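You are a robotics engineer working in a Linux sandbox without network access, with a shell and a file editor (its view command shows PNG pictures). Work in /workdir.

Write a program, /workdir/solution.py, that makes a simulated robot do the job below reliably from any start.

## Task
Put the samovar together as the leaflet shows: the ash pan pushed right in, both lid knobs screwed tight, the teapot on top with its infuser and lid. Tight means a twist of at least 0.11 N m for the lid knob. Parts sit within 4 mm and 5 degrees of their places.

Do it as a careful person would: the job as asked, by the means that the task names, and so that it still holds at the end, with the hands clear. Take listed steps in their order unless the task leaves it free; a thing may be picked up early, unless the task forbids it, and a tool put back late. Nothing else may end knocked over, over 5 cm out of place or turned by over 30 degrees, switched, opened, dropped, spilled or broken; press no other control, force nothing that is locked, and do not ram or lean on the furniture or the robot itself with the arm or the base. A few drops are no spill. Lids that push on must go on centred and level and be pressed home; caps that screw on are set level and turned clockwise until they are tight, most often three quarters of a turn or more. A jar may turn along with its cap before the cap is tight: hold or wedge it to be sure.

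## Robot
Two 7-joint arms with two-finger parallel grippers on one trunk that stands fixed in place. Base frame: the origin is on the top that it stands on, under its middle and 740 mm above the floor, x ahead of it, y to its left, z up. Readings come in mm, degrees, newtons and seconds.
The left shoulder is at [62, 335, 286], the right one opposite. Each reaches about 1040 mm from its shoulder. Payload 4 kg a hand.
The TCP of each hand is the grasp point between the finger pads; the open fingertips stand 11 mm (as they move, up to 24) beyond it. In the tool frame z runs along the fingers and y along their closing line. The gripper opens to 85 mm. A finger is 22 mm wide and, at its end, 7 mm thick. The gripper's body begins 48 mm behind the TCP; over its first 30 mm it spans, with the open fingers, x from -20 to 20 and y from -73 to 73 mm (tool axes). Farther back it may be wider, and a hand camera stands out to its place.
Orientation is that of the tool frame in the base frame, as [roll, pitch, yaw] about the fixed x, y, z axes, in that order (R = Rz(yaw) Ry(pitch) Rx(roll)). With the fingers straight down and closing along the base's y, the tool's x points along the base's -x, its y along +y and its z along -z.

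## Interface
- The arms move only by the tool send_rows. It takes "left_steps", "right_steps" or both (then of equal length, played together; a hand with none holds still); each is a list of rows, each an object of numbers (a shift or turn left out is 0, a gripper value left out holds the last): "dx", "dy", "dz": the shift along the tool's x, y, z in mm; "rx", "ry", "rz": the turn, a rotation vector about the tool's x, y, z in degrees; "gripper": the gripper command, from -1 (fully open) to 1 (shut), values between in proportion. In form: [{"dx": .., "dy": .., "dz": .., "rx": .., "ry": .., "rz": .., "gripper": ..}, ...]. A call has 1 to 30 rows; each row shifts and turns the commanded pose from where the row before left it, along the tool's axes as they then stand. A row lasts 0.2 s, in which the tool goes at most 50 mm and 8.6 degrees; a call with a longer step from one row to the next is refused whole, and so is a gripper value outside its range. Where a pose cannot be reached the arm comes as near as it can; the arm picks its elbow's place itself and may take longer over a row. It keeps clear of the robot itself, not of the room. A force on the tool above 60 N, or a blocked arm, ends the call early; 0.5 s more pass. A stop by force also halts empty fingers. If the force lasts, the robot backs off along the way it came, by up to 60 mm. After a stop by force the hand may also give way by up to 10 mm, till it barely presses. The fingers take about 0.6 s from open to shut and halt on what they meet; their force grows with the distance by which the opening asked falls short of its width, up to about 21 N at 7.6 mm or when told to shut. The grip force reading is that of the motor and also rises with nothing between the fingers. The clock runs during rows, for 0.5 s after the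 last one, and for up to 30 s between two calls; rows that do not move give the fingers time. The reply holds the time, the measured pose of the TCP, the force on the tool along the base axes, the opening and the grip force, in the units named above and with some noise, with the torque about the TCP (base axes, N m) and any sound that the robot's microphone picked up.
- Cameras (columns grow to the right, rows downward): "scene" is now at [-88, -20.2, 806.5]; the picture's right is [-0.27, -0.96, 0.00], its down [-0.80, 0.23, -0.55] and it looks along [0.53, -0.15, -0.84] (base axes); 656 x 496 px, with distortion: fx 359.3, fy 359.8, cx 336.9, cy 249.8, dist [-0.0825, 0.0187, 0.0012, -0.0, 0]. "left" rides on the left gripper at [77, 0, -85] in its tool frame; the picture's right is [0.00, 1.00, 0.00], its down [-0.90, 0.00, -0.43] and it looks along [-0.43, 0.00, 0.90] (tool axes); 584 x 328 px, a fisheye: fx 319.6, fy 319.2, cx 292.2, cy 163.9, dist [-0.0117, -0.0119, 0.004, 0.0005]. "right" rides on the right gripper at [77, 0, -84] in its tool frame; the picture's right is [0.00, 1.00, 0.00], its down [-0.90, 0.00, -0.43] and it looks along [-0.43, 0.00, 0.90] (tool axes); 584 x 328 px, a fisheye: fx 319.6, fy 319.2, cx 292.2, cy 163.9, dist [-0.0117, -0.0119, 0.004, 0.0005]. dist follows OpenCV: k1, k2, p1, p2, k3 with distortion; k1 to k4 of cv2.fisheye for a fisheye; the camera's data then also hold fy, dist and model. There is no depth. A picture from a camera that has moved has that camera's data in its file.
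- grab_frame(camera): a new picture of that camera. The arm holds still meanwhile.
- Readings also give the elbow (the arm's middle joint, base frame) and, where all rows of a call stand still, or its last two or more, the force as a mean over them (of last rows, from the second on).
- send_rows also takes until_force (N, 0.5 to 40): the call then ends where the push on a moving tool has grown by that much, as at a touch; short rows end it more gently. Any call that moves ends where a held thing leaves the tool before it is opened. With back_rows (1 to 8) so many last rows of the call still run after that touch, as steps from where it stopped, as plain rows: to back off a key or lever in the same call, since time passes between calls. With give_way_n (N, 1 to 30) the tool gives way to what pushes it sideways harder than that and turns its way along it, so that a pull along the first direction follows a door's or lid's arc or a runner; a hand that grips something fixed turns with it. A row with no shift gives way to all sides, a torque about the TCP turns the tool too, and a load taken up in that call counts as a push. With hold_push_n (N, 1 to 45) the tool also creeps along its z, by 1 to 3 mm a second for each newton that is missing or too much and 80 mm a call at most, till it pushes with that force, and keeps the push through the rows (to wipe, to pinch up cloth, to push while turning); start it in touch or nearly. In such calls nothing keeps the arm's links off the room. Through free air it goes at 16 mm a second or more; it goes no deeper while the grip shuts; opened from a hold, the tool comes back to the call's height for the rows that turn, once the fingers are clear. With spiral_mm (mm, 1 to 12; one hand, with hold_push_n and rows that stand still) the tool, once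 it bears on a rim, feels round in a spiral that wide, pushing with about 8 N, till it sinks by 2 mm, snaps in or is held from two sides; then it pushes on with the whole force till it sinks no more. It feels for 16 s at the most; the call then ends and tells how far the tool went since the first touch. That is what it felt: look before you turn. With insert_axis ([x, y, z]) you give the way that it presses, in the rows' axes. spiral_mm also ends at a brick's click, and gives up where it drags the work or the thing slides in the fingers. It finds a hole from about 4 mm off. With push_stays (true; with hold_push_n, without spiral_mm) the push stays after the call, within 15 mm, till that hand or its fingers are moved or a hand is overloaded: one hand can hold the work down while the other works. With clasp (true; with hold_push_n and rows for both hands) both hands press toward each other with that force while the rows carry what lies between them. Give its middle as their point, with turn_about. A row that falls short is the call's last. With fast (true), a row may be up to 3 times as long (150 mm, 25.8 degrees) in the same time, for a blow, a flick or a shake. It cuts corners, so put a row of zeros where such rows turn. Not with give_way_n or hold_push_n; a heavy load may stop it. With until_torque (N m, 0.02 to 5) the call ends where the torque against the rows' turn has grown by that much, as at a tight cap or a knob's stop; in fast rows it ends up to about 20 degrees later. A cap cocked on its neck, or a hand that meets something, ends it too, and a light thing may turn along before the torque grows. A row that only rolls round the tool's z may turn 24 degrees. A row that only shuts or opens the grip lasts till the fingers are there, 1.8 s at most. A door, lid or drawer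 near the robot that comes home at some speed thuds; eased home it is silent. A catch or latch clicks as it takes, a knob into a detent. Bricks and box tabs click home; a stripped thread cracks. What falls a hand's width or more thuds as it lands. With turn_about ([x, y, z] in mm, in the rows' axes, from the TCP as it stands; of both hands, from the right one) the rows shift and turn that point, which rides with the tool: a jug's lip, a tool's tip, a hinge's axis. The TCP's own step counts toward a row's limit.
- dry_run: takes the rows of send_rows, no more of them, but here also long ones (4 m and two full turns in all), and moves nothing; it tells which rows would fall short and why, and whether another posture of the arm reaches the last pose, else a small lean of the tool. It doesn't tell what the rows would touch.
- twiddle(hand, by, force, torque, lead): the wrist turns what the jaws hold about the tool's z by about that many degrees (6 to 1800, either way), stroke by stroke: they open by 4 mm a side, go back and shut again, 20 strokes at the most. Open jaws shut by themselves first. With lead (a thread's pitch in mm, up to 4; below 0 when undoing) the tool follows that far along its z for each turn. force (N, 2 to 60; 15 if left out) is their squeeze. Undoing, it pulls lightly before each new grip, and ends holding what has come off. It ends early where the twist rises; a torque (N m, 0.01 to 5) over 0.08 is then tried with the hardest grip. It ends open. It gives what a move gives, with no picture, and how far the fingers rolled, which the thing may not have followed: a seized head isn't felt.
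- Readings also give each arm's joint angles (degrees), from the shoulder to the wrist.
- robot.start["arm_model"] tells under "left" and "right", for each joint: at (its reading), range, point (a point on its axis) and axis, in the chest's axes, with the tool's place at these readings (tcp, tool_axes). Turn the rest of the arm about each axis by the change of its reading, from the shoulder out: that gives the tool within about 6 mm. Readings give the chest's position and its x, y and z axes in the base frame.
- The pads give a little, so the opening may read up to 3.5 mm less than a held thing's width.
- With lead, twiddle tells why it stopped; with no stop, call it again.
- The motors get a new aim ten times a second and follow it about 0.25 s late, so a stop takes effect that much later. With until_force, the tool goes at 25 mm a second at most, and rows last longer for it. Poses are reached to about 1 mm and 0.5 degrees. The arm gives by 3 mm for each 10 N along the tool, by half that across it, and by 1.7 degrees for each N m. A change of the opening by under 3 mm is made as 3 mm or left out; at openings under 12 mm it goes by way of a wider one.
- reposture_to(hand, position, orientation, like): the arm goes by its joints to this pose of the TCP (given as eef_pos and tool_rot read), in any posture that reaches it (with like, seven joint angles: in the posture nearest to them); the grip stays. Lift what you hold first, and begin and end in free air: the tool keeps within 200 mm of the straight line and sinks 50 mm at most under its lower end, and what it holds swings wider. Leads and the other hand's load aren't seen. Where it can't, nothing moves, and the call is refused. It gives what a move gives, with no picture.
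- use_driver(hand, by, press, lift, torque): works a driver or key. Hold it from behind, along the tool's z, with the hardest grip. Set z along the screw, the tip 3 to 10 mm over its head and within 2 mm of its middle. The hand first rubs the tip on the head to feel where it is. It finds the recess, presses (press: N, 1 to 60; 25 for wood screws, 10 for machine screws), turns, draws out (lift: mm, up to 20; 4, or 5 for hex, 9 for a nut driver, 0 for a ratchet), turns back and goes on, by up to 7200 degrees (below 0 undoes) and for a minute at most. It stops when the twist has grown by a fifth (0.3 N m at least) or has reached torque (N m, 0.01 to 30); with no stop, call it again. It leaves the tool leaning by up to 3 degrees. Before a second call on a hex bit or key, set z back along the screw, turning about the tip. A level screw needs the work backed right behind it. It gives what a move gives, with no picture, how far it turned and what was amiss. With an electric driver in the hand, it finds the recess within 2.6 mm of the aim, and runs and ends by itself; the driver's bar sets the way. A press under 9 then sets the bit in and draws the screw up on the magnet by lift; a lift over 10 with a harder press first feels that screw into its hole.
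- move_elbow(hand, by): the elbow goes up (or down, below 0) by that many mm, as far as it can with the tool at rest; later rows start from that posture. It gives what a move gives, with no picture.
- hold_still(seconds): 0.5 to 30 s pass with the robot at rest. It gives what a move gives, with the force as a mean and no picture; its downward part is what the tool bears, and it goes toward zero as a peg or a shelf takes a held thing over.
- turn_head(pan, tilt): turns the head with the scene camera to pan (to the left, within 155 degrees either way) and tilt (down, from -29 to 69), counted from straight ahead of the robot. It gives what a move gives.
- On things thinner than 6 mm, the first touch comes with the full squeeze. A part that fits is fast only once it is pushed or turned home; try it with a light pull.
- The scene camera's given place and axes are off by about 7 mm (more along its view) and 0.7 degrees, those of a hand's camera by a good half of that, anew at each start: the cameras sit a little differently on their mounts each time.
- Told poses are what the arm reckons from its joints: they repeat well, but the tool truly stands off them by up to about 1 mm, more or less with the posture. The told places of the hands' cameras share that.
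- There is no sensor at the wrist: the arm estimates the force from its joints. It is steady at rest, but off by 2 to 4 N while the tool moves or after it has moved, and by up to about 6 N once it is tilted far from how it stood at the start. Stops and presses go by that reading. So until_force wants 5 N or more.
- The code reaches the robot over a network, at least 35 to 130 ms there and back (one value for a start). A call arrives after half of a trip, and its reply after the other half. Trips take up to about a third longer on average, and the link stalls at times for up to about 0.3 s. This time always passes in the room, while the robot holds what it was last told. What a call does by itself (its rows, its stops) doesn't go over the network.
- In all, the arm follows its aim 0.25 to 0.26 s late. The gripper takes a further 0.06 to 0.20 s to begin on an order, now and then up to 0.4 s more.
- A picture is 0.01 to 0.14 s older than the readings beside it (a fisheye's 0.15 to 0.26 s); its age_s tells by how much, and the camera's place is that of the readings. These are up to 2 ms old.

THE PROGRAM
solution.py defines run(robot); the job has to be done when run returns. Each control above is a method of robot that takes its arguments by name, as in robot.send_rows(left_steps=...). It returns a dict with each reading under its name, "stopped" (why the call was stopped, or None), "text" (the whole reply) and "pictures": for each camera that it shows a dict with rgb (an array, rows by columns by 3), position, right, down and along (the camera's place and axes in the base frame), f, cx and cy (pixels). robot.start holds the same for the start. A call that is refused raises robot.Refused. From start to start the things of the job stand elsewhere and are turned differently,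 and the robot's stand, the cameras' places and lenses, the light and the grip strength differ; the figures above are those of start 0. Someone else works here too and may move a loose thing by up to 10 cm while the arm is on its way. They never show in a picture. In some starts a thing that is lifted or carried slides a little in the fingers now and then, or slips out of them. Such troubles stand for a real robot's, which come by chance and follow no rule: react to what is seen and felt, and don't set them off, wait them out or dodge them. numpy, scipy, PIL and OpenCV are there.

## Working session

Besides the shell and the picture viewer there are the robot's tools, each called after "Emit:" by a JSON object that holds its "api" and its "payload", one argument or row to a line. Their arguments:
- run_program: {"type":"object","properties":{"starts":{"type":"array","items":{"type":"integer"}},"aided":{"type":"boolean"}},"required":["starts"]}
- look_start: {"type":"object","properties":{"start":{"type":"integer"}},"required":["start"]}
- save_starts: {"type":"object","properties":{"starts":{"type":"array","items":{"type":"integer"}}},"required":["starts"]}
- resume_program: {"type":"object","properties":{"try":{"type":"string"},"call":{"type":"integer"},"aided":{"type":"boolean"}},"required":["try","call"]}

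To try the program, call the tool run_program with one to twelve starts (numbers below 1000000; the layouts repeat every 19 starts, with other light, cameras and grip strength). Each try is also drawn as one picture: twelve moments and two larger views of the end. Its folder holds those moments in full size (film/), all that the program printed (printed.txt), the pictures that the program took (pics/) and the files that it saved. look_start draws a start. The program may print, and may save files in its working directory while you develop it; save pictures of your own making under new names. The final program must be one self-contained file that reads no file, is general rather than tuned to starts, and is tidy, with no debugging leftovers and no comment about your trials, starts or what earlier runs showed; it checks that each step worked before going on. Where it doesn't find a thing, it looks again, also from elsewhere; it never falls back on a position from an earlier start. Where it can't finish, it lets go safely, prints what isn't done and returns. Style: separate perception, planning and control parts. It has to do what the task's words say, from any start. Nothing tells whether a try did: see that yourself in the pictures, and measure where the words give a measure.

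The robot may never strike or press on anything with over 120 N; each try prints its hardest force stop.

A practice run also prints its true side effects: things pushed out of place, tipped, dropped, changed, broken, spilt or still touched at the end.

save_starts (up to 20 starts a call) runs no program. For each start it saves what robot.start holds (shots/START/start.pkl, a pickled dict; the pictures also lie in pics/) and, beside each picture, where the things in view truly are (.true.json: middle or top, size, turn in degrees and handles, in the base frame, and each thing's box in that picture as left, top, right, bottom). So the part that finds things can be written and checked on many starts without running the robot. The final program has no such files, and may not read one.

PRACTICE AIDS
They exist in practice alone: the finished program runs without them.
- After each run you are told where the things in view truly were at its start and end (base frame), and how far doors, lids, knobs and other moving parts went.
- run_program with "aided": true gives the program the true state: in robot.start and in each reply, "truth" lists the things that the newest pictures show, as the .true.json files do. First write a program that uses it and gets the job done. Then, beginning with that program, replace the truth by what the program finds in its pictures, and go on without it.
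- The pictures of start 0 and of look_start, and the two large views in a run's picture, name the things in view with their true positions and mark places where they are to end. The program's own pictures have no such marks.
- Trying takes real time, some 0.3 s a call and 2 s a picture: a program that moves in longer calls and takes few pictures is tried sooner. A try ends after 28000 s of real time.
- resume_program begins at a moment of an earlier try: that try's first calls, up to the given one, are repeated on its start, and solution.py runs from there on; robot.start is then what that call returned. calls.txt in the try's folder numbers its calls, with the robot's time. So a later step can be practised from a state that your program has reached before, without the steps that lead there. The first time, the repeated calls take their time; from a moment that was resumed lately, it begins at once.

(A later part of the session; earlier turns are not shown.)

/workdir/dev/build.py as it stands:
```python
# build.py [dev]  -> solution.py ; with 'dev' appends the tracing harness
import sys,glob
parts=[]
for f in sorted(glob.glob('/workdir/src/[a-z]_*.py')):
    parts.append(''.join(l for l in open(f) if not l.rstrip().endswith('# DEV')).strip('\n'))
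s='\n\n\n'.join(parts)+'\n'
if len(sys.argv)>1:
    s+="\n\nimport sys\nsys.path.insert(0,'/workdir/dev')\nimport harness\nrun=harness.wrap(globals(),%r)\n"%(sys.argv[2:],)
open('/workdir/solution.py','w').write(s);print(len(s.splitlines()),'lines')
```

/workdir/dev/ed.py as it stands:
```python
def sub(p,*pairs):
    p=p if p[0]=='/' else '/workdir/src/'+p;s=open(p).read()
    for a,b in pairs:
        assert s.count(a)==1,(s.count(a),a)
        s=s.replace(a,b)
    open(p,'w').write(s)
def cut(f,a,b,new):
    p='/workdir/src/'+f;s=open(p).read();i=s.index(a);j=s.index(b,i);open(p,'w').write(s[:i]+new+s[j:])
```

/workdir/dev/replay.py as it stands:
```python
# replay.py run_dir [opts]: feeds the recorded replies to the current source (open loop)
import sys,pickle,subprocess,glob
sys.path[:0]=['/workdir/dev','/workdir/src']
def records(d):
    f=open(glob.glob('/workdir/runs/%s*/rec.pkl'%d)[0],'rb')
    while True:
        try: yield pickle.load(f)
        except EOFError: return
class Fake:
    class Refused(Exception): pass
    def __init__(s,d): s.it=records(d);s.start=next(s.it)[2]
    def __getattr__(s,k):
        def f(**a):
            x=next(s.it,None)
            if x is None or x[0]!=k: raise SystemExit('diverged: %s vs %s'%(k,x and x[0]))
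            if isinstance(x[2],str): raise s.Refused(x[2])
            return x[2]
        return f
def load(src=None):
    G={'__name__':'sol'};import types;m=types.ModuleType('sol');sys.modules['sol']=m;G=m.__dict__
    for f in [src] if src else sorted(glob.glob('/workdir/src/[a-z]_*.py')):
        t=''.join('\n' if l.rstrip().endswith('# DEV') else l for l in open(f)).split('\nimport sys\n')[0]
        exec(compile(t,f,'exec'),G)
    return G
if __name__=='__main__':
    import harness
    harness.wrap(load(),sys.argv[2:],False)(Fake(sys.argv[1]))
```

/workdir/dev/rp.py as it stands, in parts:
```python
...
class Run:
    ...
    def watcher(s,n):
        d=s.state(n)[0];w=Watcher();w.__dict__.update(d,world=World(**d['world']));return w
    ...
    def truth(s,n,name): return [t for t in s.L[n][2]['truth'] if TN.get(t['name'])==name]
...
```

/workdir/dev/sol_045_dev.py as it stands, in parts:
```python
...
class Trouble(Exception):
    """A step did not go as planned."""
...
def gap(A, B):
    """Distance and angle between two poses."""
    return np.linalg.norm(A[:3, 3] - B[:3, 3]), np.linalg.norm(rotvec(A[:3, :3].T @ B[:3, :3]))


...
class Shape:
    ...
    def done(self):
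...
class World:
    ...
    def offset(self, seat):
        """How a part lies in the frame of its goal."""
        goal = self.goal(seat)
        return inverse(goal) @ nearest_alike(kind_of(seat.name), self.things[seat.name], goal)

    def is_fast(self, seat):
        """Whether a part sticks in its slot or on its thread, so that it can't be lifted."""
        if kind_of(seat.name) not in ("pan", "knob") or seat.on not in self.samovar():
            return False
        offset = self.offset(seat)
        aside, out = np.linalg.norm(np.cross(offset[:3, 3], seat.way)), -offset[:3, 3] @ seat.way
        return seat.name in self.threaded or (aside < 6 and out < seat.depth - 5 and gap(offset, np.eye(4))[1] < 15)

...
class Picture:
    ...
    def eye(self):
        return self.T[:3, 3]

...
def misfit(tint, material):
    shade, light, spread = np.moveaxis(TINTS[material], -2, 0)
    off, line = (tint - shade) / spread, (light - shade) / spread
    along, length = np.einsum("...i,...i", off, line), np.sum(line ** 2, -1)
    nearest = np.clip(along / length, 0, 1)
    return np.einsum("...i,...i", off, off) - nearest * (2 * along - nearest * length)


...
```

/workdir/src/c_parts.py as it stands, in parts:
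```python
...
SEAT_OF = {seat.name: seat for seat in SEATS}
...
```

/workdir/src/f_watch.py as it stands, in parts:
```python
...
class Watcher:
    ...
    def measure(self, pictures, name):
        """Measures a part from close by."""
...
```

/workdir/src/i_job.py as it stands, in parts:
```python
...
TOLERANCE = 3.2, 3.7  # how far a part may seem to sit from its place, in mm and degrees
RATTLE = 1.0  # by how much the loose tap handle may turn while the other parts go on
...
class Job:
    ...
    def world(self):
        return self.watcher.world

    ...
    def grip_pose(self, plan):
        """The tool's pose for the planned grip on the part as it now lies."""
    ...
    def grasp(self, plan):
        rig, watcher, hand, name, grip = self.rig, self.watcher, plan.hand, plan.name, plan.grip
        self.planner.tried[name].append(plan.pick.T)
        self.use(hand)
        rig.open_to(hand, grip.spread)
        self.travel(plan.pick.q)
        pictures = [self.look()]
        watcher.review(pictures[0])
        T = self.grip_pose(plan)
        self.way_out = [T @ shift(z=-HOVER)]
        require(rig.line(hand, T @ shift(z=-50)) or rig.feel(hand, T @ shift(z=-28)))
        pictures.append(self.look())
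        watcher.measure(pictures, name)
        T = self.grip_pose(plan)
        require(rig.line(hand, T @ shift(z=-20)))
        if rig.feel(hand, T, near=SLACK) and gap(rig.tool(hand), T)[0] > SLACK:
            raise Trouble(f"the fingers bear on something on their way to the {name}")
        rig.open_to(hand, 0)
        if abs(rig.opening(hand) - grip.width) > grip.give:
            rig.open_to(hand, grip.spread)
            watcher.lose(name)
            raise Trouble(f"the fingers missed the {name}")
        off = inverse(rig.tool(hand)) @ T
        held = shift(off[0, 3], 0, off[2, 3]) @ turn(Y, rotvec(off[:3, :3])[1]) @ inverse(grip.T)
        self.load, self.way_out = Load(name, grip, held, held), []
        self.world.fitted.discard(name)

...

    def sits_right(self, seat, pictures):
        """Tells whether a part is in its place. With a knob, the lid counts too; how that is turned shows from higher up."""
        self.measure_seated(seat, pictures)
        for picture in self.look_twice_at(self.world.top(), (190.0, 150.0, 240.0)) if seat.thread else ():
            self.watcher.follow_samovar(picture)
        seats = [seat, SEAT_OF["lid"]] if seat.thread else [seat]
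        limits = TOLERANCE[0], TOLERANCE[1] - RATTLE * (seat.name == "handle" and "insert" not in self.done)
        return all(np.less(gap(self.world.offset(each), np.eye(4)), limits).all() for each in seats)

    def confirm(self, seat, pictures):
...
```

View /tmp/m.png

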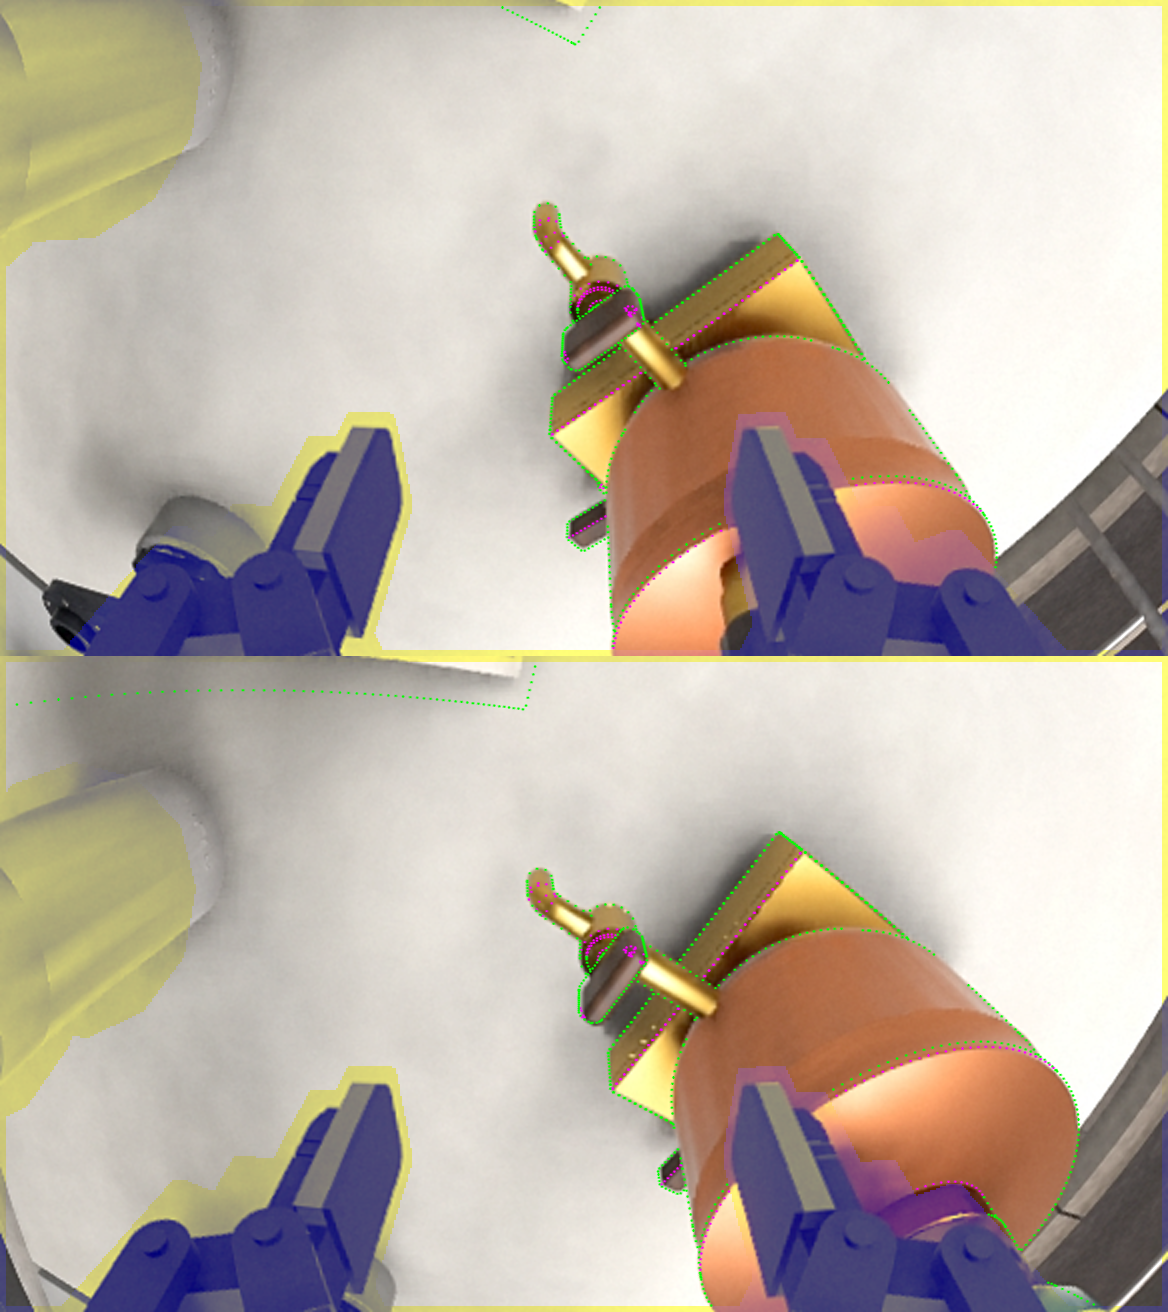

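```bash
cd /workdir && sed -n 225,450p src/g_plan.py
```

```text
    def free_spots(self, world, name, keep_off=()):
        """Clear places on the table to put a part down at, the handiest first."""
        grid = np.mgrid[100:800:25, -600:600:25, 0:1].reshape(3, -1).T.astype(float)
        radius = SHAPES[kind_of(name)].radius
        room = world.changed(**{name: None}).room(grid[:, None, None] + [[[0, 0, 200.0]]], 0.0, 200.0)[:, 0]
        for each, T in world.things.items():
            if each != name:
                room = np.minimum(room, cdist(grid[:, :2], apply(T, SHAPES[kind_of(each)].skin)[:, :2]).min(1))
        if len(keep_off):
            room = np.minimum(room, cdist(grid[:, :2], keep_off[:, :2]).min(1))
        room = np.minimum(room, world.inside_table(grid)) - radius
        reach = cdist(grid[:, :2], [arm.shoulder[:2] for arm in self.arms.values()])
        cost = (np.maximum(0, 110 - room) + 0.3 * np.maximum(0, 220 - world.inside_table(grid))
                + 0.3 * np.abs(reach - 480).min(1) + 0.3 * np.maximum(0, reach - 620).max(1)
                + 0.08 * np.linalg.norm(grid - world.middle(name), axis=1) + 1e3 * ((room < 25) | (reach.min(1) < 220)))
        spots = []
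        while cost.min() < 1e3 and len(spots) < 5:
            spots.append(grid[cost.argmin()])
            cost[np.linalg.norm(grid - spots[-1], axis=1) < 120] = np.inf
        return spots

    def seat_is_free(self, world, seat, limit=np.inf):
        """Whether a part can come to its seat in some grip, at no more than that cost."""
        kind, goal, way = kind_of(seat.name), world.goal(seat), way_in(seat, world.things["boiler"])
        loose = world.changed(**dict.fromkeys([seat.name, "boiler", *world.fitted]))
        if swept_room(loose, goal[None], load_balls(kind, np.eye(4)), steps_along(way))[0] < 5:
            return False
        for grip, hand in itertools.product(grips_for(kind, seat), HANDS):
            place = grip.cost + 12 < limit and self.placing(world, hand, seat.name, goal, seat, grip, self.parks[hand])
            if place and grip.cost + place.cost < limit:
                return True
        return False

    def seats_are_free(self, world, seats, limit):
        """Whether these parts can come to their seats in turn. Only the first has to get past the loose ones."""
        for seat in seats:
            if not self.seat_is_free(world, seat, limit):
                return False
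            things = world.changed(**{each.name: None for each in seats if each.name not in world.fitted}).things
            world = World({**things, seat.name: world.goal(seat)}, world.table, world.fitted | {seat.name})
        return True

    def shunt(self, world, seats, postures):
        """How to slide the open boiler to where these seats are free, if they aren't: the hand, its stance and the course."""
        if "lid" in world.fitted or self.seats_are_free(world, seats, AWKWARD):
            return None
        boiler, others = world.things["boiler"], world.changed(**dict.fromkeys(world.samovar()))
        skin = np.vstack([apply(T, SHAPES[name].skin) for name, T in world.samovar(np.eye(4)).items()])
        shifts = [0 * X] + [r * rotation(Z, a) @ X for r in (40, 80) for a in range(0, 360, 45)]
        moves = itertools.product(shifts, (0, 25, -25, 50, -50, 75, -75, 100, -100, 130, -130))
        for v, angle in sorted(moves, key=lambda move: np.linalg.norm(move[0]) + 1.2 * abs(move[1]))[1:]:
            goal, angle = moved(boiler @ turn(Z, angle), v), angle + np.sign(angle) * RIM_PLAY
            course = np.array([moved(boiler @ turn(Z, s * angle), s * v) for s in np.linspace(0, 1, 9)])
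            points = np.array([apply(T, skin) for T in course])
            room = others.room(points, 0.0, table=False)
            if (room < min(room[0] - 1, 18)).any() or world.inside_table(course[-1, :3, 3]) < 130:
                continue
            if self.seats_are_free(world.changed(**world.samovar(goal)), seats, AWKWARD - 16):
                course = course[:min(9, 1 + 500 // max(abs(angle), 1))]
                stances = {hand: self.rim_stance(world, hand, range(0, 360, 45), course[[0, len(course) // 2, -1]], postures[hand])
                           for hand in HANDS}
                if any(stances.values()):
                    hand = cheapest(stances)
                    return hand, stances[hand], course
        return self.shunt(world, seats[:1], postures) if len(seats) > 1 else None

    def put_downs(self, world, name, rest, postures, picks, keep_off=(), grips=None):
        """Yields ways to put a part down on a free place so that it rests as asked."""
        kind = kind_of(name)
        for spot in self.free_spots(world, name, keep_off):
            goals = [resting(kind, rest, *spot[:2], yaw) for yaw in yaws_for(kind, rest)]
            yield from by_cost(self.transfer(world, name, goal, None, postures, picks, set(), grips) for goal in goals)

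    def can_carry(self, world, name, hand, grip, start, goal):
        balls = np.vstack([hand_balls(grip.width), load_balls(kind_of(name), inverse(grip.T))])
        return self.route(world.changed(**{name: None}), hand, start, goal, balls, laden=True) is not None

    def has_routes(self, world, plan, start):
        """Whether the arm can get to a transfer's part, and on with it."""
        return (self.route(world, plan.hand, start, plan.pick.q, hand_balls(plan.grip.spread)) is not None and
                self.can_carry(world, plan.name, plan.hand, plan.grip, plan.pick.path[-1], plan.place.q))

    def series(self, world, seat, postures, rests, barred):
        """The first of the safest series of transfers that ends on the seat, and the risk of that series.

        On its way the part may be put down to rest in the given ways, from the last of them to the first.
        """
        name, picks = seat.name, {}
        best, risk = self.transfer(world, name, world.goal(seat), seat, postures, picks, barred), np.inf
        if best and self.has_routes(world, best, postures[best.hand]):
            risk = best.risk
        for i, rest in enumerate(rests):
            plans = itertools.islice(self.put_downs(world, name, rest, postures, picks), 24)
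            while risk > EASY[kind_of(name) == "pan"] + REGRIP * (i + 1) and (plan := next(plans, None)):
                if plan.risk + REGRIP < risk:
                    there = world.changed(**{name: plan.place.T @ inverse(plan.grip.T)})
                    total = max(plan.risk, self.series(there, seat, self.parks, rests[:min(i, 1)], barred)[1]) + REGRIP
                    if total < risk and self.has_routes(world, plan, postures[plan.hand]):
                        best, risk = plan, total
        return best if risk < np.inf else None, risk

    def next_transfer(self, world, seat, postures):
        """Straight to the seat if that can be done well, else to a place on the table that brings the part closer."""
        kind, tilt = kind_of(seat.name), angle_between(world.things[seat.name][:3, 2], Z)
        if (kind == "teapot" and tilt > 45) or not self.seat_is_free(world, seat):
            return None
        rests = [rest for rest in PUTS[kind] if angle_between(resting(kind, rest)[:3, 2], Z) < tilt + 20]
        return self.series(world, seat, postures, rests, set())[0]

    def next_move(self, world, seat, postures, anyhow):
        """The transfer that gets a part on or clears the way for it: in a proper grip or else, if allowed, held anyhow."""
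        for method in (self.next_transfer, self.pluck) if anyhow else (self.next_transfer,):
            if plan := method(world, seat, postures) or self.make_way(world, seat, postures, method):
                return plan
        return None

    def make_way(self, world, seat, postures, method):
        """How to put a loose part aside that keeps this method from finding a transfer; None if there is no such part."""
        name, goal = seat.name, world.goal(seat)
        track = np.vstack([goal[:3, 3] + steps_along(way_in(seat, world.things["boiler"]) * 2), world.middle(name)])
        apart = {each: cdist([world.middle(each)], track).min() for each in world.things
                 if kind_of(each) in GRIPS and each not in (name, *world.fitted)}
        near = sorted((each for each in apart if apart[each] < 170), key=apart.get)
        for group in [[each] for each in near] + [near] * (len(near) > 1):
            if method(world.changed(**dict.fromkeys(group)), seat, postures):
                for each, rest in ((each, rest) for each in group for rest in PUTS[kind_of(each)]):
                    for plan in self.put_downs(world, each, rest, postures, {}, track):
                        return plan
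        return None

    def pluck(self, world, seat, postures):
        """How to bring a part that no proper grip gets at to a free place, held anyhow."""
        name, kind, T, picks = seat.name, kind_of(seat.name), world.things[seat.name], {}
        if kind == "teapot" and -0.85 < T[2, 2] < 0.75 and (plan := self.right_teapot(world, postures)):
            return plan
        grips = by_cost(TEAPOT_FOOT if kind == "teapot" else rough_grips(kind, T))
        if name not in world.fitted or self.seat_is_free(world, seat):
            for rest in PUTS[kind]:
                for plan in itertools.islice(self.put_downs(world, name, rest, postures, picks, T[None, :3, 3], grips), 5):
                    if self.has_routes(world, plan, postures[plan.hand]):
                        return plan
        return None

    def right_teapot(self, world, postures):
        """How to turn the teapot up from its side till it rights itself. The jaws stay level, as it may swing in them."""
        T, others, picks = world.things["teapot"], world.changed(teapot=None), {}
        grips = by_cost(grip for grip in TEAPOT_NECK if abs((T @ grip.T)[2, 1]) < 0.55)
        turns = [rotation(np.cross(Z, T[:3, 2]), tilt) @ upright(T, 0.0)[:3, :3] for tilt in (10, 28)]
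        for spot in world.middle("teapot"), *self.free_spots(world, "teapot"):
            goals = [touching("teapot", R, *spot[:2]) for R in turns]
            goals = [goal for goal in goals if others.room(apply(goal, SHAPES["teapot"].skin), 0.0, table=False) > 15]
            for plan in by_cost(self.transfer(world, "teapot", goal, None, postures, picks, set(), grips) for goal in goals):
                if self.has_routes(world, plan, postures[plan.hand]):
                    return plan
        return None

    def set_down(self, world, name, hand, grip, start):
        """How to put the part in the hand down on a free place, upright if that can be done."""
        kind, spots, best = kind_of(name), self.free_spots(world, name), None
        for rest, spot in itertools.product(PUTS[kind], spots):
            if best and (best.cost < 35 or spot is spots[0]):
                break
            goals = [alike(kind, resting(kind, rest, *spot[:2], yaw)) for yaw in yaws_for(kind, rest)]
            found = [self.grip_stance(world, hand, name, poses, grip, start, way_in(None, None)) for poses in goals]
            stance = min(filter(None, [best, *found]), key=lambda each: each.cost, default=None)
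            if stance is not best and self.can_carry(world, name, hand, grip, start, stance.q):
                best = stance
        return best

    def view(self, world, hand, point, distance, near, closer=0.0):
        """A stance from which the hand's camera sees a point, and from which the hand can come that much closer."""
        aims = [(0, 0)] + list(itertools.product(range(0, 360, 45), (20, 40)))
        tools, costs = [], []
        for yaw, lean in aims:
            T = pose(point, rotation(Z, yaw)) @ turn(Y, 180 + lean) @ shift(z=-distance)
            if world.room(np.linspace(T[:3, 3], point - 55 * T[:3, 2], 16)[None], 0.0)[0] > 5:
                tools += [T @ turn(Z, roll) for roll in range(0, 360, 45)]
                costs += [lean] * 8
        tracks = [[T, T @ shift(z=closer)] for T in tools]
        return self.stance(world, hand, tools, tracks, costs, near, hand_balls(85.0))

    def route(self, world, hand, start, goal, balls, beside=None, laden=False):
        """Postures to go through from start to goal, or None. A load is kept away from the table's edge."""
        arm, ends, halfway = self.arms[hand], np.array([start, goal]), (start + goal) / 2
        at_ends, places = self.room(world, hand, ends, balls, beside), arm.tool_places(ends)
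        inland = min(world.inside_table(places).min(), 200) if laden else -np.inf

        def clear(q):
            allowed = np.minimum((at_ends - 2 + 0.7 * cdist(q, ends, "chebyshev")).min(1), margin)
            return (self.room(world, hand, q, balls, beside) >= allowed) & (world.inside_table(arm.tool_places(q)) > inland - stray)

        bases = [(start, places[0]), (goal, places[1]), (halfway, places.mean(0) - 60 * Z)]
        raised = [arm.refine(q, pose(place + height * Z, arm.tool_pose(q)[:3, :3]), 12) for q, place in bases for height in (60, 130, 220)]
        anchors = np.vstack([ends, *(q[done] for q, done in raised), self.parks.get(hand, start)])
        for margin, stray, count, spread in ((28, 15, 60, 15), (22, 30, 200, 30), (16, 30, 400, 12), (12, np.inf, 600, 40)):
            a, b = anchors[self.random.integers(len(anchors), size=(2, count))]
            more = np.vstack([anchors[2:], a + (b - a) * self.random.random((count, 1)) + self.random.normal(0, spread, (count, 7))])
            more = more[(arm.slack(more) > 8) & (arm.forward(more)[2][:, 2, 2] < 0)]
            nodes = np.vstack([ends, more[clear(more)] if len(more) else more])
            climbs = 0.2 * laden * np.maximum(0, arm.tool_places(nodes)[:, 2] - places[:, 2].max())
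            lengths, checked = cdist(nodes * JOINT_WEIGHTS, nodes * JOINT_WEIGHTS) + 12 + climbs + climbs[:, None], set()
            for _ in range(150):
                before = dijkstra(lengths, indices=1, return_predecessors=True)[1]
                path = [0]
                while path[-1] >= 0 and path[-1] != 1:
                    path.append(before[path[-1]])
                if path[-1] < 0:
                    break
                for i, j in set(zip(path, path[1:])) - checked:
                    if not clear(np.linspace(nodes[i], nodes[j], int(lengths[i, j] / 2))).all():
                        lengths[i, j] = lengths[j, i] = 0
                        break
                    checked.add((i, j))
                else:
                    return nodes[path[1:]]
        return None

    def choose_parks(self, world, postures):
        """For each arm, a posture with the hand high, close to the shoulder and away from the samovar."""
        self.parks = dict(postures)
        for hand, arm in self.arms.items():
            q = np.array([(q1, 14, 0, 66, 0, 100, np.clip(postures[hand][6], -90, 90)) for q1 in range(-120, 121, 10)], float)
            tool = arm.tool_places(q)
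            away = np.minimum(np.linalg.norm((tool - world.middle("boiler"))[:, :2], axis=1), 480)
            room = world.room(arm.link_balls(q)[0][:, 4:], 120.0)
            self.parks[hand] = q[np.argmax(away + np.minimum(np.abs(tool[:, 1]), 450) + 0.2 * tool[:, 0] + 10 * room)]
```

```bash
cd /workdir && cat > /tmp/e3.py <<'E'
from ed import *
sub('i_job.py',
('''    def sits_right(self, seat, pictures):
''','''    def misfit(self, seat):
        """How far a part seems to sit from its place, as a share of what is allowed."""
        limits = TOLERANCE[0], TOLERANCE[1] - RATTLE * (seat.name == "handle" and "insert" not in self.done)
        return np.divide(gap(self.world.offset(seat), np.eye(4)), limits).max()

    def sits_right(self, seat, pictures):
'''),
('''        seats = [seat, SEAT_OF["lid"]] if seat.thread else [seat]
        limits = TOLERANCE[0], TOLERANCE[1] - RATTLE * (seat.name == "handle" and "insert" not in self.done)
        return all(np.less(gap(self.world.offset(each), np.eye(4)), limits).all() for each in seats)
''','''        return all(self.misfit(each) < 1 for each in ([seat, SEAT_OF["lid"]] if seat.thread else [seat]))
'''),
('''        watcher.measure(pictures, name)
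        T = self.grip_pose(plan)
''','''        watcher.measure(pictures, name)
        if name in self.world.fitted and not self.world.is_fast(SEAT_OF[name]) and self.misfit(SEAT_OF[name]) < 0.7:
            self.done.add(name)
            raise Trouble(f"the {name} was misjudged; from closer by it sits right")
        T = self.grip_pose(plan)
'''))
E
dev/py /tmp/e3.py && python3 dev/build.py dev
```

```text
2979 lines
```

Emit:
{"api": "run_program", "payload": {
  "starts": [2018,2020,2024,2030,2031,2032,2033,2034],
  "aided": true
}}

```text
start 2018: the program ran to its end; ended at 1013 s after 493 calls; force stops 0; side effects: none; picture: runs/054_start2018/film.png
truly, at the start (base frame, mm): samovar boiler middle [325.0, 202.0, 90.0], turned 46.0 degrees; ash pan middle [580.0, 89.0, 14.0], turned -125.0 degrees; tap handle middle [220.0, -15.0, 24.0], turned -149.0 degrees; charcoal insert middle [514.0, -49.0, 51.0], turned -23.0 degrees; boiler lid middle [138.0, -122.0, 16.0], turned 56.0 degrees; teapot ring middle [714.0, 192.0, 16.0], turned 125.0 degrees; enamel teapot middle [638.0, 438.0, 36.0], turned 88.0 degrees; tea infuser middle [504.0, 315.0, 26.0], turned 94.0 degrees; teapot lid middle [812.0, 306.0, 16.0], turned 21.0 degrees; lid knob middle [352.0, 1.0, 27.0], turned -95.0 degrees; lid knob middle [443.0, -16.0, 11.0], turned 41.0 degrees; small parts block middle [349.0, -13.0, 15.0], turned 45.0 degrees; samovar leaflet middle [398.0, 598.0, 133.0], turned 51.0 degrees
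truly, at the end (base frame, mm): samovar boiler middle [321.0, 207.0, 90.0], turned 47.0 degrees; ash pan middle [394.0, 197.0, 29.0], turned 47.0 degrees; tap handle middle [269.0, 151.0, 90.0], turned -132.0 degrees; boiler lid middle [348.0, 238.0, 170.0], turned 47.0 degrees; teapot ring middle [349.0, 238.0, 200.0], turned 128.0 degrees; enamel teapot middle [349.0, 238.0, 246.0], turned 48.0 degrees; tea infuser middle [348.0, 238.0, 268.0], turned 87.0 degrees; teapot lid middle [349.0, 238.0, 303.0], turned 9.0 degrees; lid knob middle [311.0, 198.0, 192.0], turned -47.0 degrees; samovar leaflet middle [398.0, 598.0, 133.0], turned 51.0 degrees
45 (left hand): the held thing left the tool; the comma
50 the pan lies otherwise than planned
493 The samovar is assembled.
493 END real 1417 s

start 2020: the program ran to its end; ended at 1091 s after 526 calls; force stops 0; side effects: none; picture: runs/054_start2020/film.png
truly, at the start (base frame, mm): samovar boiler middle [160.0, 114.0, 90.0], turned 13.0 degrees; ash pan middle [469.0, 111.0, 14.0], turned -179.0 degrees; tap handle middle [420.0, -143.0, 24.0], turned -103.0 degrees; charcoal insert middle [348.0, -12.0, 51.0], turned 141.0 degrees; boiler lid middle [23.0, -180.0, 16.0], turned 42.0 degrees; teapot ring middle [602.0, 69.0, 16.0], turned 63.0 degrees; enamel teapot middle [449.0, 283.0, 36.0], turned 40.0 degrees; tea infuser middle [534.0, 198.0, 26.0], turned 62.0 degrees; teapot lid middle [708.0, 309.0, 16.0], turned -33.0 degrees; lid knob middle [219.0, -109.0, 27.0], turned 98.0 degrees; lid knob middle [380.0, -234.0, 11.0], turned 29.0 degrees; small parts block middle [256.0, -114.0, 15.0], turned 14.0 degrees
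truly, at the end (base frame, mm): samovar boiler middle [246.0, 154.0, 90.0], turned -35.0 degrees; ash pan middle [246.0, 80.0, 30.0], turned -35.0 degrees; tap handle middle [184.0, 200.0, 90.0], turned 144.0 degrees; boiler lid middle [280.0, 130.0, 170.0], turned 145.0 degrees; teapot ring middle [282.0, 129.0, 200.0], turned 87.0 degrees; enamel teapot middle [282.0, 128.0, 246.0], turned 136.0 degrees; tea infuser middle [282.0, 128.0, 268.0], turned 40.0 degrees; teapot lid middle [282.0, 129.0, 303.0], turned -69.0 degrees; lid knob middle [325.0, 98.0, 192.0], turned -47.0 degrees; lid knob middle [235.0, 162.0, 192.0], turned -54.0 degrees; samovar leaflet middle [374.0, 519.0, 133.0], turned 40.0 degrees
341 the knob is not where it was
349 the knob 2 lies otherwise than planned
526 The samovar is assembled.
526 END real 1531 s

start 2024: the program ran to its end; ended at 1035 s after 484 calls; force stops 0; side effects: none; picture: runs/054_start2024/film.png
truly, at the start (base frame, mm): samovar boiler middle [388.0, 167.0, 90.0], turned 55.0 degrees; ash pan middle [636.0, 157.0, 14.0], turned 23.0 degrees; tap handle middle [536.0, 97.0, 24.0], turned -161.0 degrees; charcoal insert middle [255.0, 53.0, 51.0], turned -17.0 degrees; boiler lid middle [115.0, -106.0, 16.0], turned -152.0 degrees; teapot ring middle [537.0, 321.0, 16.0], turned -83.0 degrees; enamel teapot middle [635.0, 601.0, 36.0], turned 62.0 degrees; tea infuser middle [642.0, 443.0, 26.0], turned 79.0 degrees; teapot lid middle [792.0, 409.0, 16.0], turned -57.0 degrees; lid knob middle [426.0, -138.0, 11.0], turned -76.0 degrees; lid knob middle [476.0, -75.0, 11.0], turned -92.0 degrees; samovar leaflet middle [366.0, 616.0, 133.0], turned 58.0 degrees; small parts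 block middle [388.0, -103.0, 15.0], turned 49.0 degrees
truly, at the end (base frame, mm): samovar boiler middle [369.0, 251.0, 90.0], turned 49.0 degrees; ash pan middle [443.0, 242.0, 29.0], turned 48.0 degrees; tap handle middle [318.0, 193.0, 90.0], turned -132.0 degrees; boiler lid middle [398.0, 283.0, 170.0], turned -131.0 degrees; teapot ring middle [396.0, 283.0, 200.0], turned -79.0 degrees; enamel teapot middle [396.0, 282.0, 246.0], turned 49.0 degrees; tea infuser middle [396.0, 283.0, 268.0], turned 52.0 degrees; teapot lid middle [397.0, 283.0, 303.0], turned -83.0 degrees; lid knob middle [361.0, 241.0, 192.0], turned -135.0 degrees; lid knob middle [434.0, 324.0, 192.0], turned -166.0 degrees; samovar leaflet middle [366.0, 616.0, 133.0], turned 58.0 degrees
16 the views of the boiler don't agree
484 The samovar is assembled.
484 END real 1423 s

start 2030: the program ran to its end; ended at 1226 s after 641 calls; force stops 0; side effects: none; picture: runs/054_start2030/film.png
truly, at the start (base frame, mm): samovar boiler middle [272.0, 172.0, 90.0], turned 141.0 degrees; ash pan middle [450.0, 226.0, 14.0], turned -19.0 degrees; tap handle middle [474.0, 111.0, 24.0], turned -25.0 degrees; charcoal insert middle [448.0, -14.0, 51.0], turned -99.0 degrees; boiler lid middle [104.0, -140.0, 16.0], turned -66.0 degrees; teapot ring middle [648.0, 210.0, 16.0], turned 88.0 degrees; enamel teapot middle [502.0, 505.0, 36.0], turned -124.0 degrees; tea infuser middle [612.0, 326.0, 26.0], turned 108.0 degrees; teapot lid middle [749.0, 422.0, 16.0], turned -145.0 degrees; lid knob middle [252.0, -46.0, 11.0], turned -80.0 degrees; lid knob middle [345.0, 15.0, 11.0], turned 156.0 degrees; small parts block middle [317.0, -81.0, 15.0], turned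 50.0 degrees; samovar leaflet middle [251.0, 638.0, 133.0], turned 59.0 degrees
truly, at the end (base frame, mm): samovar boiler middle [267.0, 165.0, 90.0], turned 140.0 degrees; ash pan middle [274.0, 239.0, 29.0], turned 140.0 degrees; tap handle middle [326.0, 115.0, 90.0], turned 141.0 degrees; boiler lid middle [234.0, 191.0, 170.0], turned -41.0 degrees; teapot ring middle [234.0, 193.0, 200.0], turned 62.0 degrees; enamel teapot middle [234.0, 193.0, 246.0], turned 139.0 degrees; tea infuser middle [234.0, 193.0, 268.0], turned 83.0 degrees; teapot lid middle [235.0, 193.0, 303.0], turned 178.0 degrees; lid knob middle [192.0, 228.0, 192.0], turned -33.0 degrees; lid knob middle [275.0, 155.0, 192.0], turned -107.0 degrees; samovar leaflet middle [251.0, 638.0, 133.0], turned 59.0 degrees
53 (left hand): the held thing left the tool; the comma
116 (right hand): the held thing left the tool; the comm
123 the arm fell short
211 the handle is not at its seat
242 the handle lies otherwise than planned
443 the knob is not where it was
641 The samovar is assembled.
641 END real 1671 s

start 2031: the program ran to its end; ended at 957 s after 459 calls; force stops 0; side effects: none; picture: runs/054_start2031/film.png
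truly, at the start (base frame, mm): samovar boiler middle [359.0, 243.0, 90.0], turned 66.0 degrees; ash pan middle [583.0, 161.0, 14.0], turned 133.0 degrees; tap handle middle [221.0, -175.0, 24.0], turned 139.0 degrees; charcoal insert middle [147.0, 196.0, 51.0], turned 177.0 degrees; boiler lid middle [164.0, -68.0, 16.0], turned -48.0 degrees; teapot ring middle [462.0, 85.0, 16.0], turned 148.0 degrees; enamel teapot middle [610.0, 513.0, 36.0], turned 129.0 degrees; tea infuser middle [685.0, 307.0, 26.0], turned 42.0 degrees; teapot lid middle [778.0, 511.0, 16.0], turned -174.0 degrees; lid knob middle [300.0, -59.0, 11.0], turned 121.0 degrees; lid knob middle [423.0, -7.0, 11.0], turned 142.0 degrees; samovar leaflet middle [351.0, 615.0, 133.0], turned 45.0 degrees; small parts block middle [335.0, -99.0, 15.0], turned 30.0 degrees
truly, at the end (base frame, mm): samovar boiler middle [352.0, 252.0, 90.0], turned 90.0 degrees; ash pan middle [413.0, 295.0, 30.0], turned 90.0 degrees; tap handle middle [352.0, 175.0, 90.0], turned -90.0 degrees; boiler lid middle [350.0, 294.0, 170.0], turned 90.0 degrees; teapot ring middle [351.0, 294.0, 200.0], turned 178.0 degrees; enamel teapot middle [351.0, 294.0, 246.0], turned 90.0 degrees; tea infuser middle [351.0, 295.0, 268.0], turned 57.0 degrees; teapot lid middle [352.0, 294.0, 303.0], turned 156.0 degrees; lid knob middle [350.0, 239.0, 192.0], turned 105.0 degrees; lid knob middle [350.0, 349.0, 192.0], turned 126.0 degrees; samovar leaflet middle [351.0, 615.0, 133.0], turned 45.0 degrees
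353 the ring is not where it was
459 The samovar is assembled.
459 END real 1368 s

start 2032: the program ran to its end; ended at 988 s after 461 calls; force stops 0; side effects: none; picture: runs/054_start2032/film.png
truly, at the start (base frame, mm): samovar boiler middle [257.0, 139.0, 90.0], turned 13.0 degrees; ash pan middle [562.0, 116.0, 14.0], turned 115.0 degrees; tap handle middle [353.0, -29.0, 24.0], turned -120.0 degrees; charcoal insert middle [453.0, -158.0, 51.0], turned 151.0 degrees; boiler lid middle [121.0, -73.0, 16.0], turned 138.0 degrees; teapot ring middle [819.0, 297.0, 16.0], turned 99.0 degrees; enamel teapot middle [522.0, 410.0, 36.0], turned -149.0 degrees; tea infuser middle [603.0, 337.0, 26.0], turned 147.0 degrees; teapot lid middle [671.0, 167.0, 16.0], turned -134.0 degrees; lid knob middle [385.0, -246.0, 11.0], turned 33.0 degrees; lid knob middle [398.0, -112.0, 33.0], turned 37.0 degrees; samovar leaflet middle [293.0, 543.0, 133.0], turned 44.0 degrees; small parts block middle [351.0, -147.0, 15.0], turned 37.0 degrees
truly, at the end (base frame, mm): samovar boiler middle [290.0, 189.0, 90.0], turned 37.0 degrees; ash pan middle [360.0, 167.0, 29.0], turned 37.0 degrees; tap handle middle [229.0, 142.0, 90.0], turned -142.0 degrees; boiler lid middle [324.0, 216.0, 170.0], turned -145.0 degrees; teapot ring middle [323.0, 214.0, 200.0], turned 166.0 degrees; enamel teapot middle [323.0, 214.0, 246.0], turned 38.0 degrees; tea infuser middle [323.0, 214.0, 268.0], turned 126.0 degrees; teapot lid middle [324.0, 215.0, 303.0], turned -141.0 degrees; lid knob middle [279.0, 184.0, 192.0], turned 8.0 degrees; samovar leaflet middle [293.0, 543.0, 133.0], turned 44.0 degrees
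461 The samovar is assembled.
461 END real 1440 s

start 2033: the program ran to its end; ended at 1107 s after 530 calls; force stops 0; side effects: none; picture: runs/054_start2033/film.png
truly, at the start (base frame, mm): samovar boiler middle [465.0, -203.0, 90.0], turned 177.0 degrees; ash pan middle [643.0, -314.0, 14.0], turned 13.0 degrees; tap handle middle [155.0, -325.0, 24.0], turned 70.0 degrees; charcoal insert middle [413.0, -45.0, 51.0], turned -145.0 degrees; boiler lid middle [154.0, -89.0, 16.0], turned 8.0 degrees; teapot ring middle [532.0, -55.0, 16.0], turned -26.0 degrees; enamel teapot middle [749.0, -129.0, 36.0], turned -53.0 degrees; tea infuser middle [775.0, -271.0, 26.0], turned -114.0 degrees; teapot lid middle [982.0, -129.0, 16.0], turned -6.0 degrees; lid knob middle [215.0, -377.0, 11.0], turned 14.0 degrees; lid knob middle [439.0, -422.0, 11.0], turned -11.0 degrees; small parts block middle [351.0, -371.0, 15.0], turned -12.0 degrees; samovar leaflet middle [792.0, 179.0, 133.0], turned 13.0 degrees
truly, at the end (base frame, mm): samovar boiler middle [453.0, -173.0, 90.0], turned -136.0 degrees; ash pan middle [380.0, -158.0, 30.0], turned -136.0 degrees; tap handle middle [509.0, -120.0, 90.0], turned 45.0 degrees; boiler lid middle [422.0, -203.0, 170.0], turned 44.0 degrees; teapot ring middle [422.0, -203.0, 200.0], turned -46.0 degrees; enamel teapot middle [422.0, -202.0, 246.0], turned -136.0 degrees; tea infuser middle [422.0, -202.0, 268.0], turned -130.0 degrees; teapot lid middle [421.0, -203.0, 303.0], turned -52.0 degrees; lid knob middle [462.0, -165.0, 192.0], turned -176.0 degrees; lid knob middle [383.0, -241.0, 192.0], turned -164.0 degrees
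304 the knob is not where it was
470 the potlid does not find its seat
530 The samovar is assembled.
530 END real 1569 s

start 2034: the program ran to its end; ended at 932 s after 462 calls; force stops 0; side effects: none; picture: runs/054_start2034/film.png
truly, at the start (base frame, mm): samovar boiler middle [505.0, -115.0, 90.0], turned -90.0 degrees; ash pan middle [588.0, -300.0, 14.0], turned 2.0 degrees; tap handle middle [357.0, -365.0, 24.0], turned -137.0 degrees; charcoal insert middle [89.0, -217.0, 51.0], turned 123.0 degrees; boiler lid middle [222.0, -46.0, 16.0], turned -29.0 degrees; teapot ring middle [644.0, 61.0, 16.0], turned 14.0 degrees; enamel teapot middle [840.0, -120.0, 36.0], turned -168.0 degrees; tea infuser middle [644.0, -115.0, 26.0], turned 94.0 degrees; teapot lid middle [784.0, -283.0, 16.0], turned 149.0 degrees; lid knob middle [182.0, -349.0, 11.0], turned -71.0 degrees; lid knob middle [257.0, -255.0, 11.0], turned -99.0 degrees; samovar leaflet middle [751.0, 266.0, 133.0], turned 4.0 degrees; small parts block middle [269.0, -205.0, 15.0], turned 21.0 degrees
truly, at the end (base frame, mm): samovar boiler middle [514.0, -118.0, 90.0], turned -89.0 degrees; ash pan middle [454.0, -161.0, 29.0], turned -90.0 degrees; tap handle middle [513.0, -41.0, 90.0], turned -90.0 degrees; boiler lid middle [515.0, -161.0, 170.0], turned 91.0 degrees; teapot ring middle [515.0, -161.0, 200.0], turned 15.0 degrees; enamel teapot middle [515.0, -161.0, 246.0], turned -89.0 degrees; tea infuser middle [515.0, -162.0, 268.0], turned 95.0 degrees; teapot lid middle [515.0, -163.0, 303.0], turned -151.0 degrees; lid knob middle [514.0, -106.0, 192.0], turned -18.0 degrees; lid knob middle [516.0, -216.0, 192.0], turned 75.0 degrees
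276 there is no way to bring the knob 2 to its seat
458 the handle was misjudged; from closer by it sits rig
462 The samovar is assembled.
462 END real 1362 s
```

```bash
cd /workdir; W=200 dev/log 054_start2020 440 530 | grep -v "send \|STATE\|repo " | tail -32; cat > /tmp/t5.py <<'E'
from rp import *
R=Run('054_start2020')
last=None
for n in range(len(R.L)):
    r=R.L[n][2]
    if isinstance(r,str) or 'truth' not in r: continue
    t=R.truth(n,'teapot')
    if t and t[0]!=last: last=t[0];print(n,last)
E
dev/py /tmp/t5.py
```

```text
[443 t967] review left changed ['potlid 7'] missing []
[446 t970] measure teapot [450.7 283.8 35.7] 1.00/0.61/0.90 1.00/0.59/0.90 <teapot [1.7 0.8 -0.3] yaw -174.7 tilt 0.0/0>
[455 t985] in fingers teapot [-0. -0.29 0.25 0.01 0. -2.98] 0.94/0.49/0.89 op 51.7 <teapot [-0.6 0.9 -0.7] yaw -175.0 tilt 0.3/0>
[455 t985] samovar moved [-0.7 0.73 0.48] 0.44/0.88/0.85 <boiler [1.4 -0.7 -0.] yaw -0.6 tilt 0.0/0> <lid est-true [0.5 0.4 0.] yaw -0.3 tilt 0.0/0>
[457 t988] in fingers teapot [-0. 0.17 0.18 0.01 -0. -3.31] 0.95/0.53/0.89 op 51.7 <teapot [-0.2 0.9 -0.1] yaw -174.3 tilt 0.1/0>
[457 t988] samovar moved [0.51 -0.59 0.14] 0.45/0.87/0.86 <boiler [1.4 -1.6 -0.] yaw -0.5 tilt 0.0/0> <lid est-true [0.6 -0.4 0.] yaw -0.5 tilt 0.0/0>
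[459 t992] inserted teapot short -0.5
[464 t996] samovar moved [-0.77 0.25 -0.49] 0.45/0.94/0.80 <boiler [1.1 -0.6 -0.] yaw -1.0 tilt 0.0/0> <lid est-true [0.1 0.3 0.] yaw -0.5 tilt 0.0/0>
[464 t996] inspect teapot None off [1.37 0.09 0. -0. -0. -2.38] 1.00/0.60/0.90 1.00/0.64/0.91 <teapot [0.1 1.1 -0.1] yaw -174.4 tilt 0.0/0>
[465 t996] TAKE infuser left seat lean 0 w 51.6 cost 16 [15. 35. -0. 92. 0. 54. -30.] [42. -2. 0. 97. 0. 85. -36.]
[471 t1004] measure infuser [534.1 198.7 25.2] 1.00/0.68/0.98 1.00/0.61/0.99 <infuser [0.1 0.7 -0.8] yaw - tilt 0.0/0>
[479 t1016] in fingers infuser [0. -0.18 0.08 0. 0. 0.] 0.94/0.72/0.98 op 50.4 <infuser [0.1 0.1 -0.3] yaw - tilt 0.2/0>
[479 t1016] samovar moved [-0.52 0.74 0.18] 0.44/0.89/0.82 <boiler [1.1 0.2 -0.] yaw -0.8 tilt 0.0/0> <lid est-true [0.1 1.2 0.] yaw -0.6 tilt 0.0/0>
[481 t1017] in fingers infuser [-0. 0.02 -0.29 0. 0. -0.] 0.94/0.74/0.98 op 50.4 <infuser [-0. -0.5 -0.4] yaw - tilt 0.2/0>
[481 t1017] samovar moved [0.73 -0.92 -0.08] 0.43/0.90/0.83 <boiler [1.1 -1. -0.] yaw -0.9 tilt 0.0/0> <lid est-true [0.2 0. 0.] yaw -0.5 tilt 0.0/0>
[485 t1024] inserted infuser short -0.7
[490 t1028] samovar moved [-0.14 -0.07 -0.06] 0.43/0.95/0.81 <boiler [1. -0.9 -0.] yaw -0.9 tilt 0.0/0> <lid est-true [0. 0. 0.] yaw -0.5 tilt 0.0/0>
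[490 t1028] inspect infuser None off [-0.04 0.16 -0. -0. -0. 0.] 0.92/0.72/0.95 0.95/0.80/0.93 <infuser [0.1 0.5 0.1] yaw - tilt 0.0/0>
[491 t1028] TAKE potlid left seat lean 0 w 14.8 cost 14 [2. 56. -0. 51. 0. 73. -32.] [43. -2. 0. 99. 0. 83. -36.]
[497 t1036] measure potlid [708.6 308.7 15.2] 1.00/0.88/0.97 0.96/0.75/0.95 <potlid [0.6 -0.3 -0.8] yaw - tilt 0.0/0>
[505 t1047] in fingers potlid [0. -0.69 -1.27 0. 0. -0.] 0.60/0.73/0.92 op 14.8 <potlid [-0.1 0.1 -0.6] yaw - tilt 0.3/0>
[505 t1047] samovar moved [-0.19 0.62 0.05] 0.43/0.94/0.81 <boiler [1.2 -0.3 -0.] yaw -0.9 tilt 0.0/0> <lid est-true [0.2 0.7 0.] yaw -0.6 tilt 0.0/0>
[507 t1049] in fingers potlid [0. -0.4 -0.95 0. 0. -0.] 0.61/0.69/0.93 op 14.8 <potlid [0.9 -0.2 -0.4] yaw - tilt 0.3/0>
[507 t1049] samovar moved [0.25 -0.24 -0.04] 0.43/0.89/0.83 <boiler [1.3 -0.6 -0.] yaw -0.9 tilt 0.0/0> <lid est-true [0.3 0.3 0.] yaw -0.5 tilt 0.0/0>
[509 t1053] inserted potlid short -0.8
[514 t1056] samovar moved [0.24 -0.19 -0.07] 0.44/0.95/0.80 <boiler [1.4 -0.9 -0.] yaw -1.0 tilt 0.0/0> <lid est-true [0.4 0. 0.] yaw -0.5 tilt 0.0/0>
[514 t1056] inspect potlid None off [-0.45 0.21 -0. -0. -0. -0.] 0.97/0.80/0.95 1.00/0.86/0.95 <potlid [-0.2 -0.1 0.] yaw - tilt 0.0/0>
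[514 t1056] LOOK AT [196.68 190.7 107.38]
[522 t1078] samovar moved [-0.5 -0.29 0.31] 0.36/0.43/0.86 <boiler [0.7 -1. -0.] yaw -0.7 tilt 0.0/0> <lid est-true [-0.2 0.1 0.] yaw 0.4 tilt 0.0/0>
[522 t1078] inspect handle None off [-0.29 0.34 0. 0. -0. -0.48] 0.90/0.66/0.88 0.95/0.54/0.91 <handle [-0.6 -1.1 -0.2] yaw -0.2 tilt 0.0/0>
[526 t1091] The samovar is assembled.
[526 t1091] END real 1531 s
0 {'name': 'enamel teapot', 'centre': [449.0, 283.0, 36.0], 'size': [146.0, 80.0, 72.0], 'yaw': 40.0, 'tilt': 0, 'foot_top_z': [0.0, 72.0]}
450 {'name': 'enamel teapot', 'centre': [449.0, 283.0, 51.0], 'size': [146.0, 80.0, 72.0], 'yaw': 40.0, 'tilt': 0, 'foot_top_z': [15.0, 87.0]}
451 {'name': 'enamel teapot', 'centre': [449.0, 283.0, 107.0], 'size': [146.0, 80.0, 72.0], 'yaw': 40.0, 'tilt': 0, 'foot_top_z': [71.0, 143.0]}
452 {'name': 'enamel teapot', 'centre': [522.0, 244.0, 206.0], 'size': [146.0, 80.0, 72.0], 'yaw': 83.0, 'tilt': 11, 'foot_top_z': [160.0, 251.0]}
453 {'name': 'enamel teapot', 'centre': [560.0, 197.0, 326.0], 'size': [146.0, 80.0, 72.0], 'yaw': 124.0, 'tilt': 21, 'foot_top_z': [265.0, 386.0]}
454 {'name': 'enamel teapot', 'centre': [282.0, 128.0, 277.0], 'size': [146.0, 80.0, 72.0], 'yaw': 139.0, 'tilt': 0, 'foot_top_z': [240.0, 313.0]}
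456 {'name': 'enamel teapot', 'centre': [281.0, 129.0, 258.0], 'size': [146.0, 80.0, 72.0], 'yaw': 136.0, 'tilt': 0, 'foot_top_z': [222.0, 294.0]}
457 {'name': 'enamel teapot', 'centre': [281.0, 129.0, 258.0], 'size': [146.0, 80.0, 72.0], 'yaw': 136.0, 'tilt': 0, 'foot_top_z': [222.0, 295.0]}
458 {'name': 'enamel teapot', 'centre': [282.0, 129.0, 255.0], 'size': [146.0, 80.0, 72.0], 'yaw': 136.0, 'tilt': 0, 'foot_top_z': [218.0, 291.0]}
459 {'name': 'enamel teapot', 'centre': [282.0, 128.0, 246.0], 'size': [146.0, 80.0, 72.0], 'yaw': 136.0, 'tilt': 0, 'foot_top_z': [210.0, 282.0]}
```

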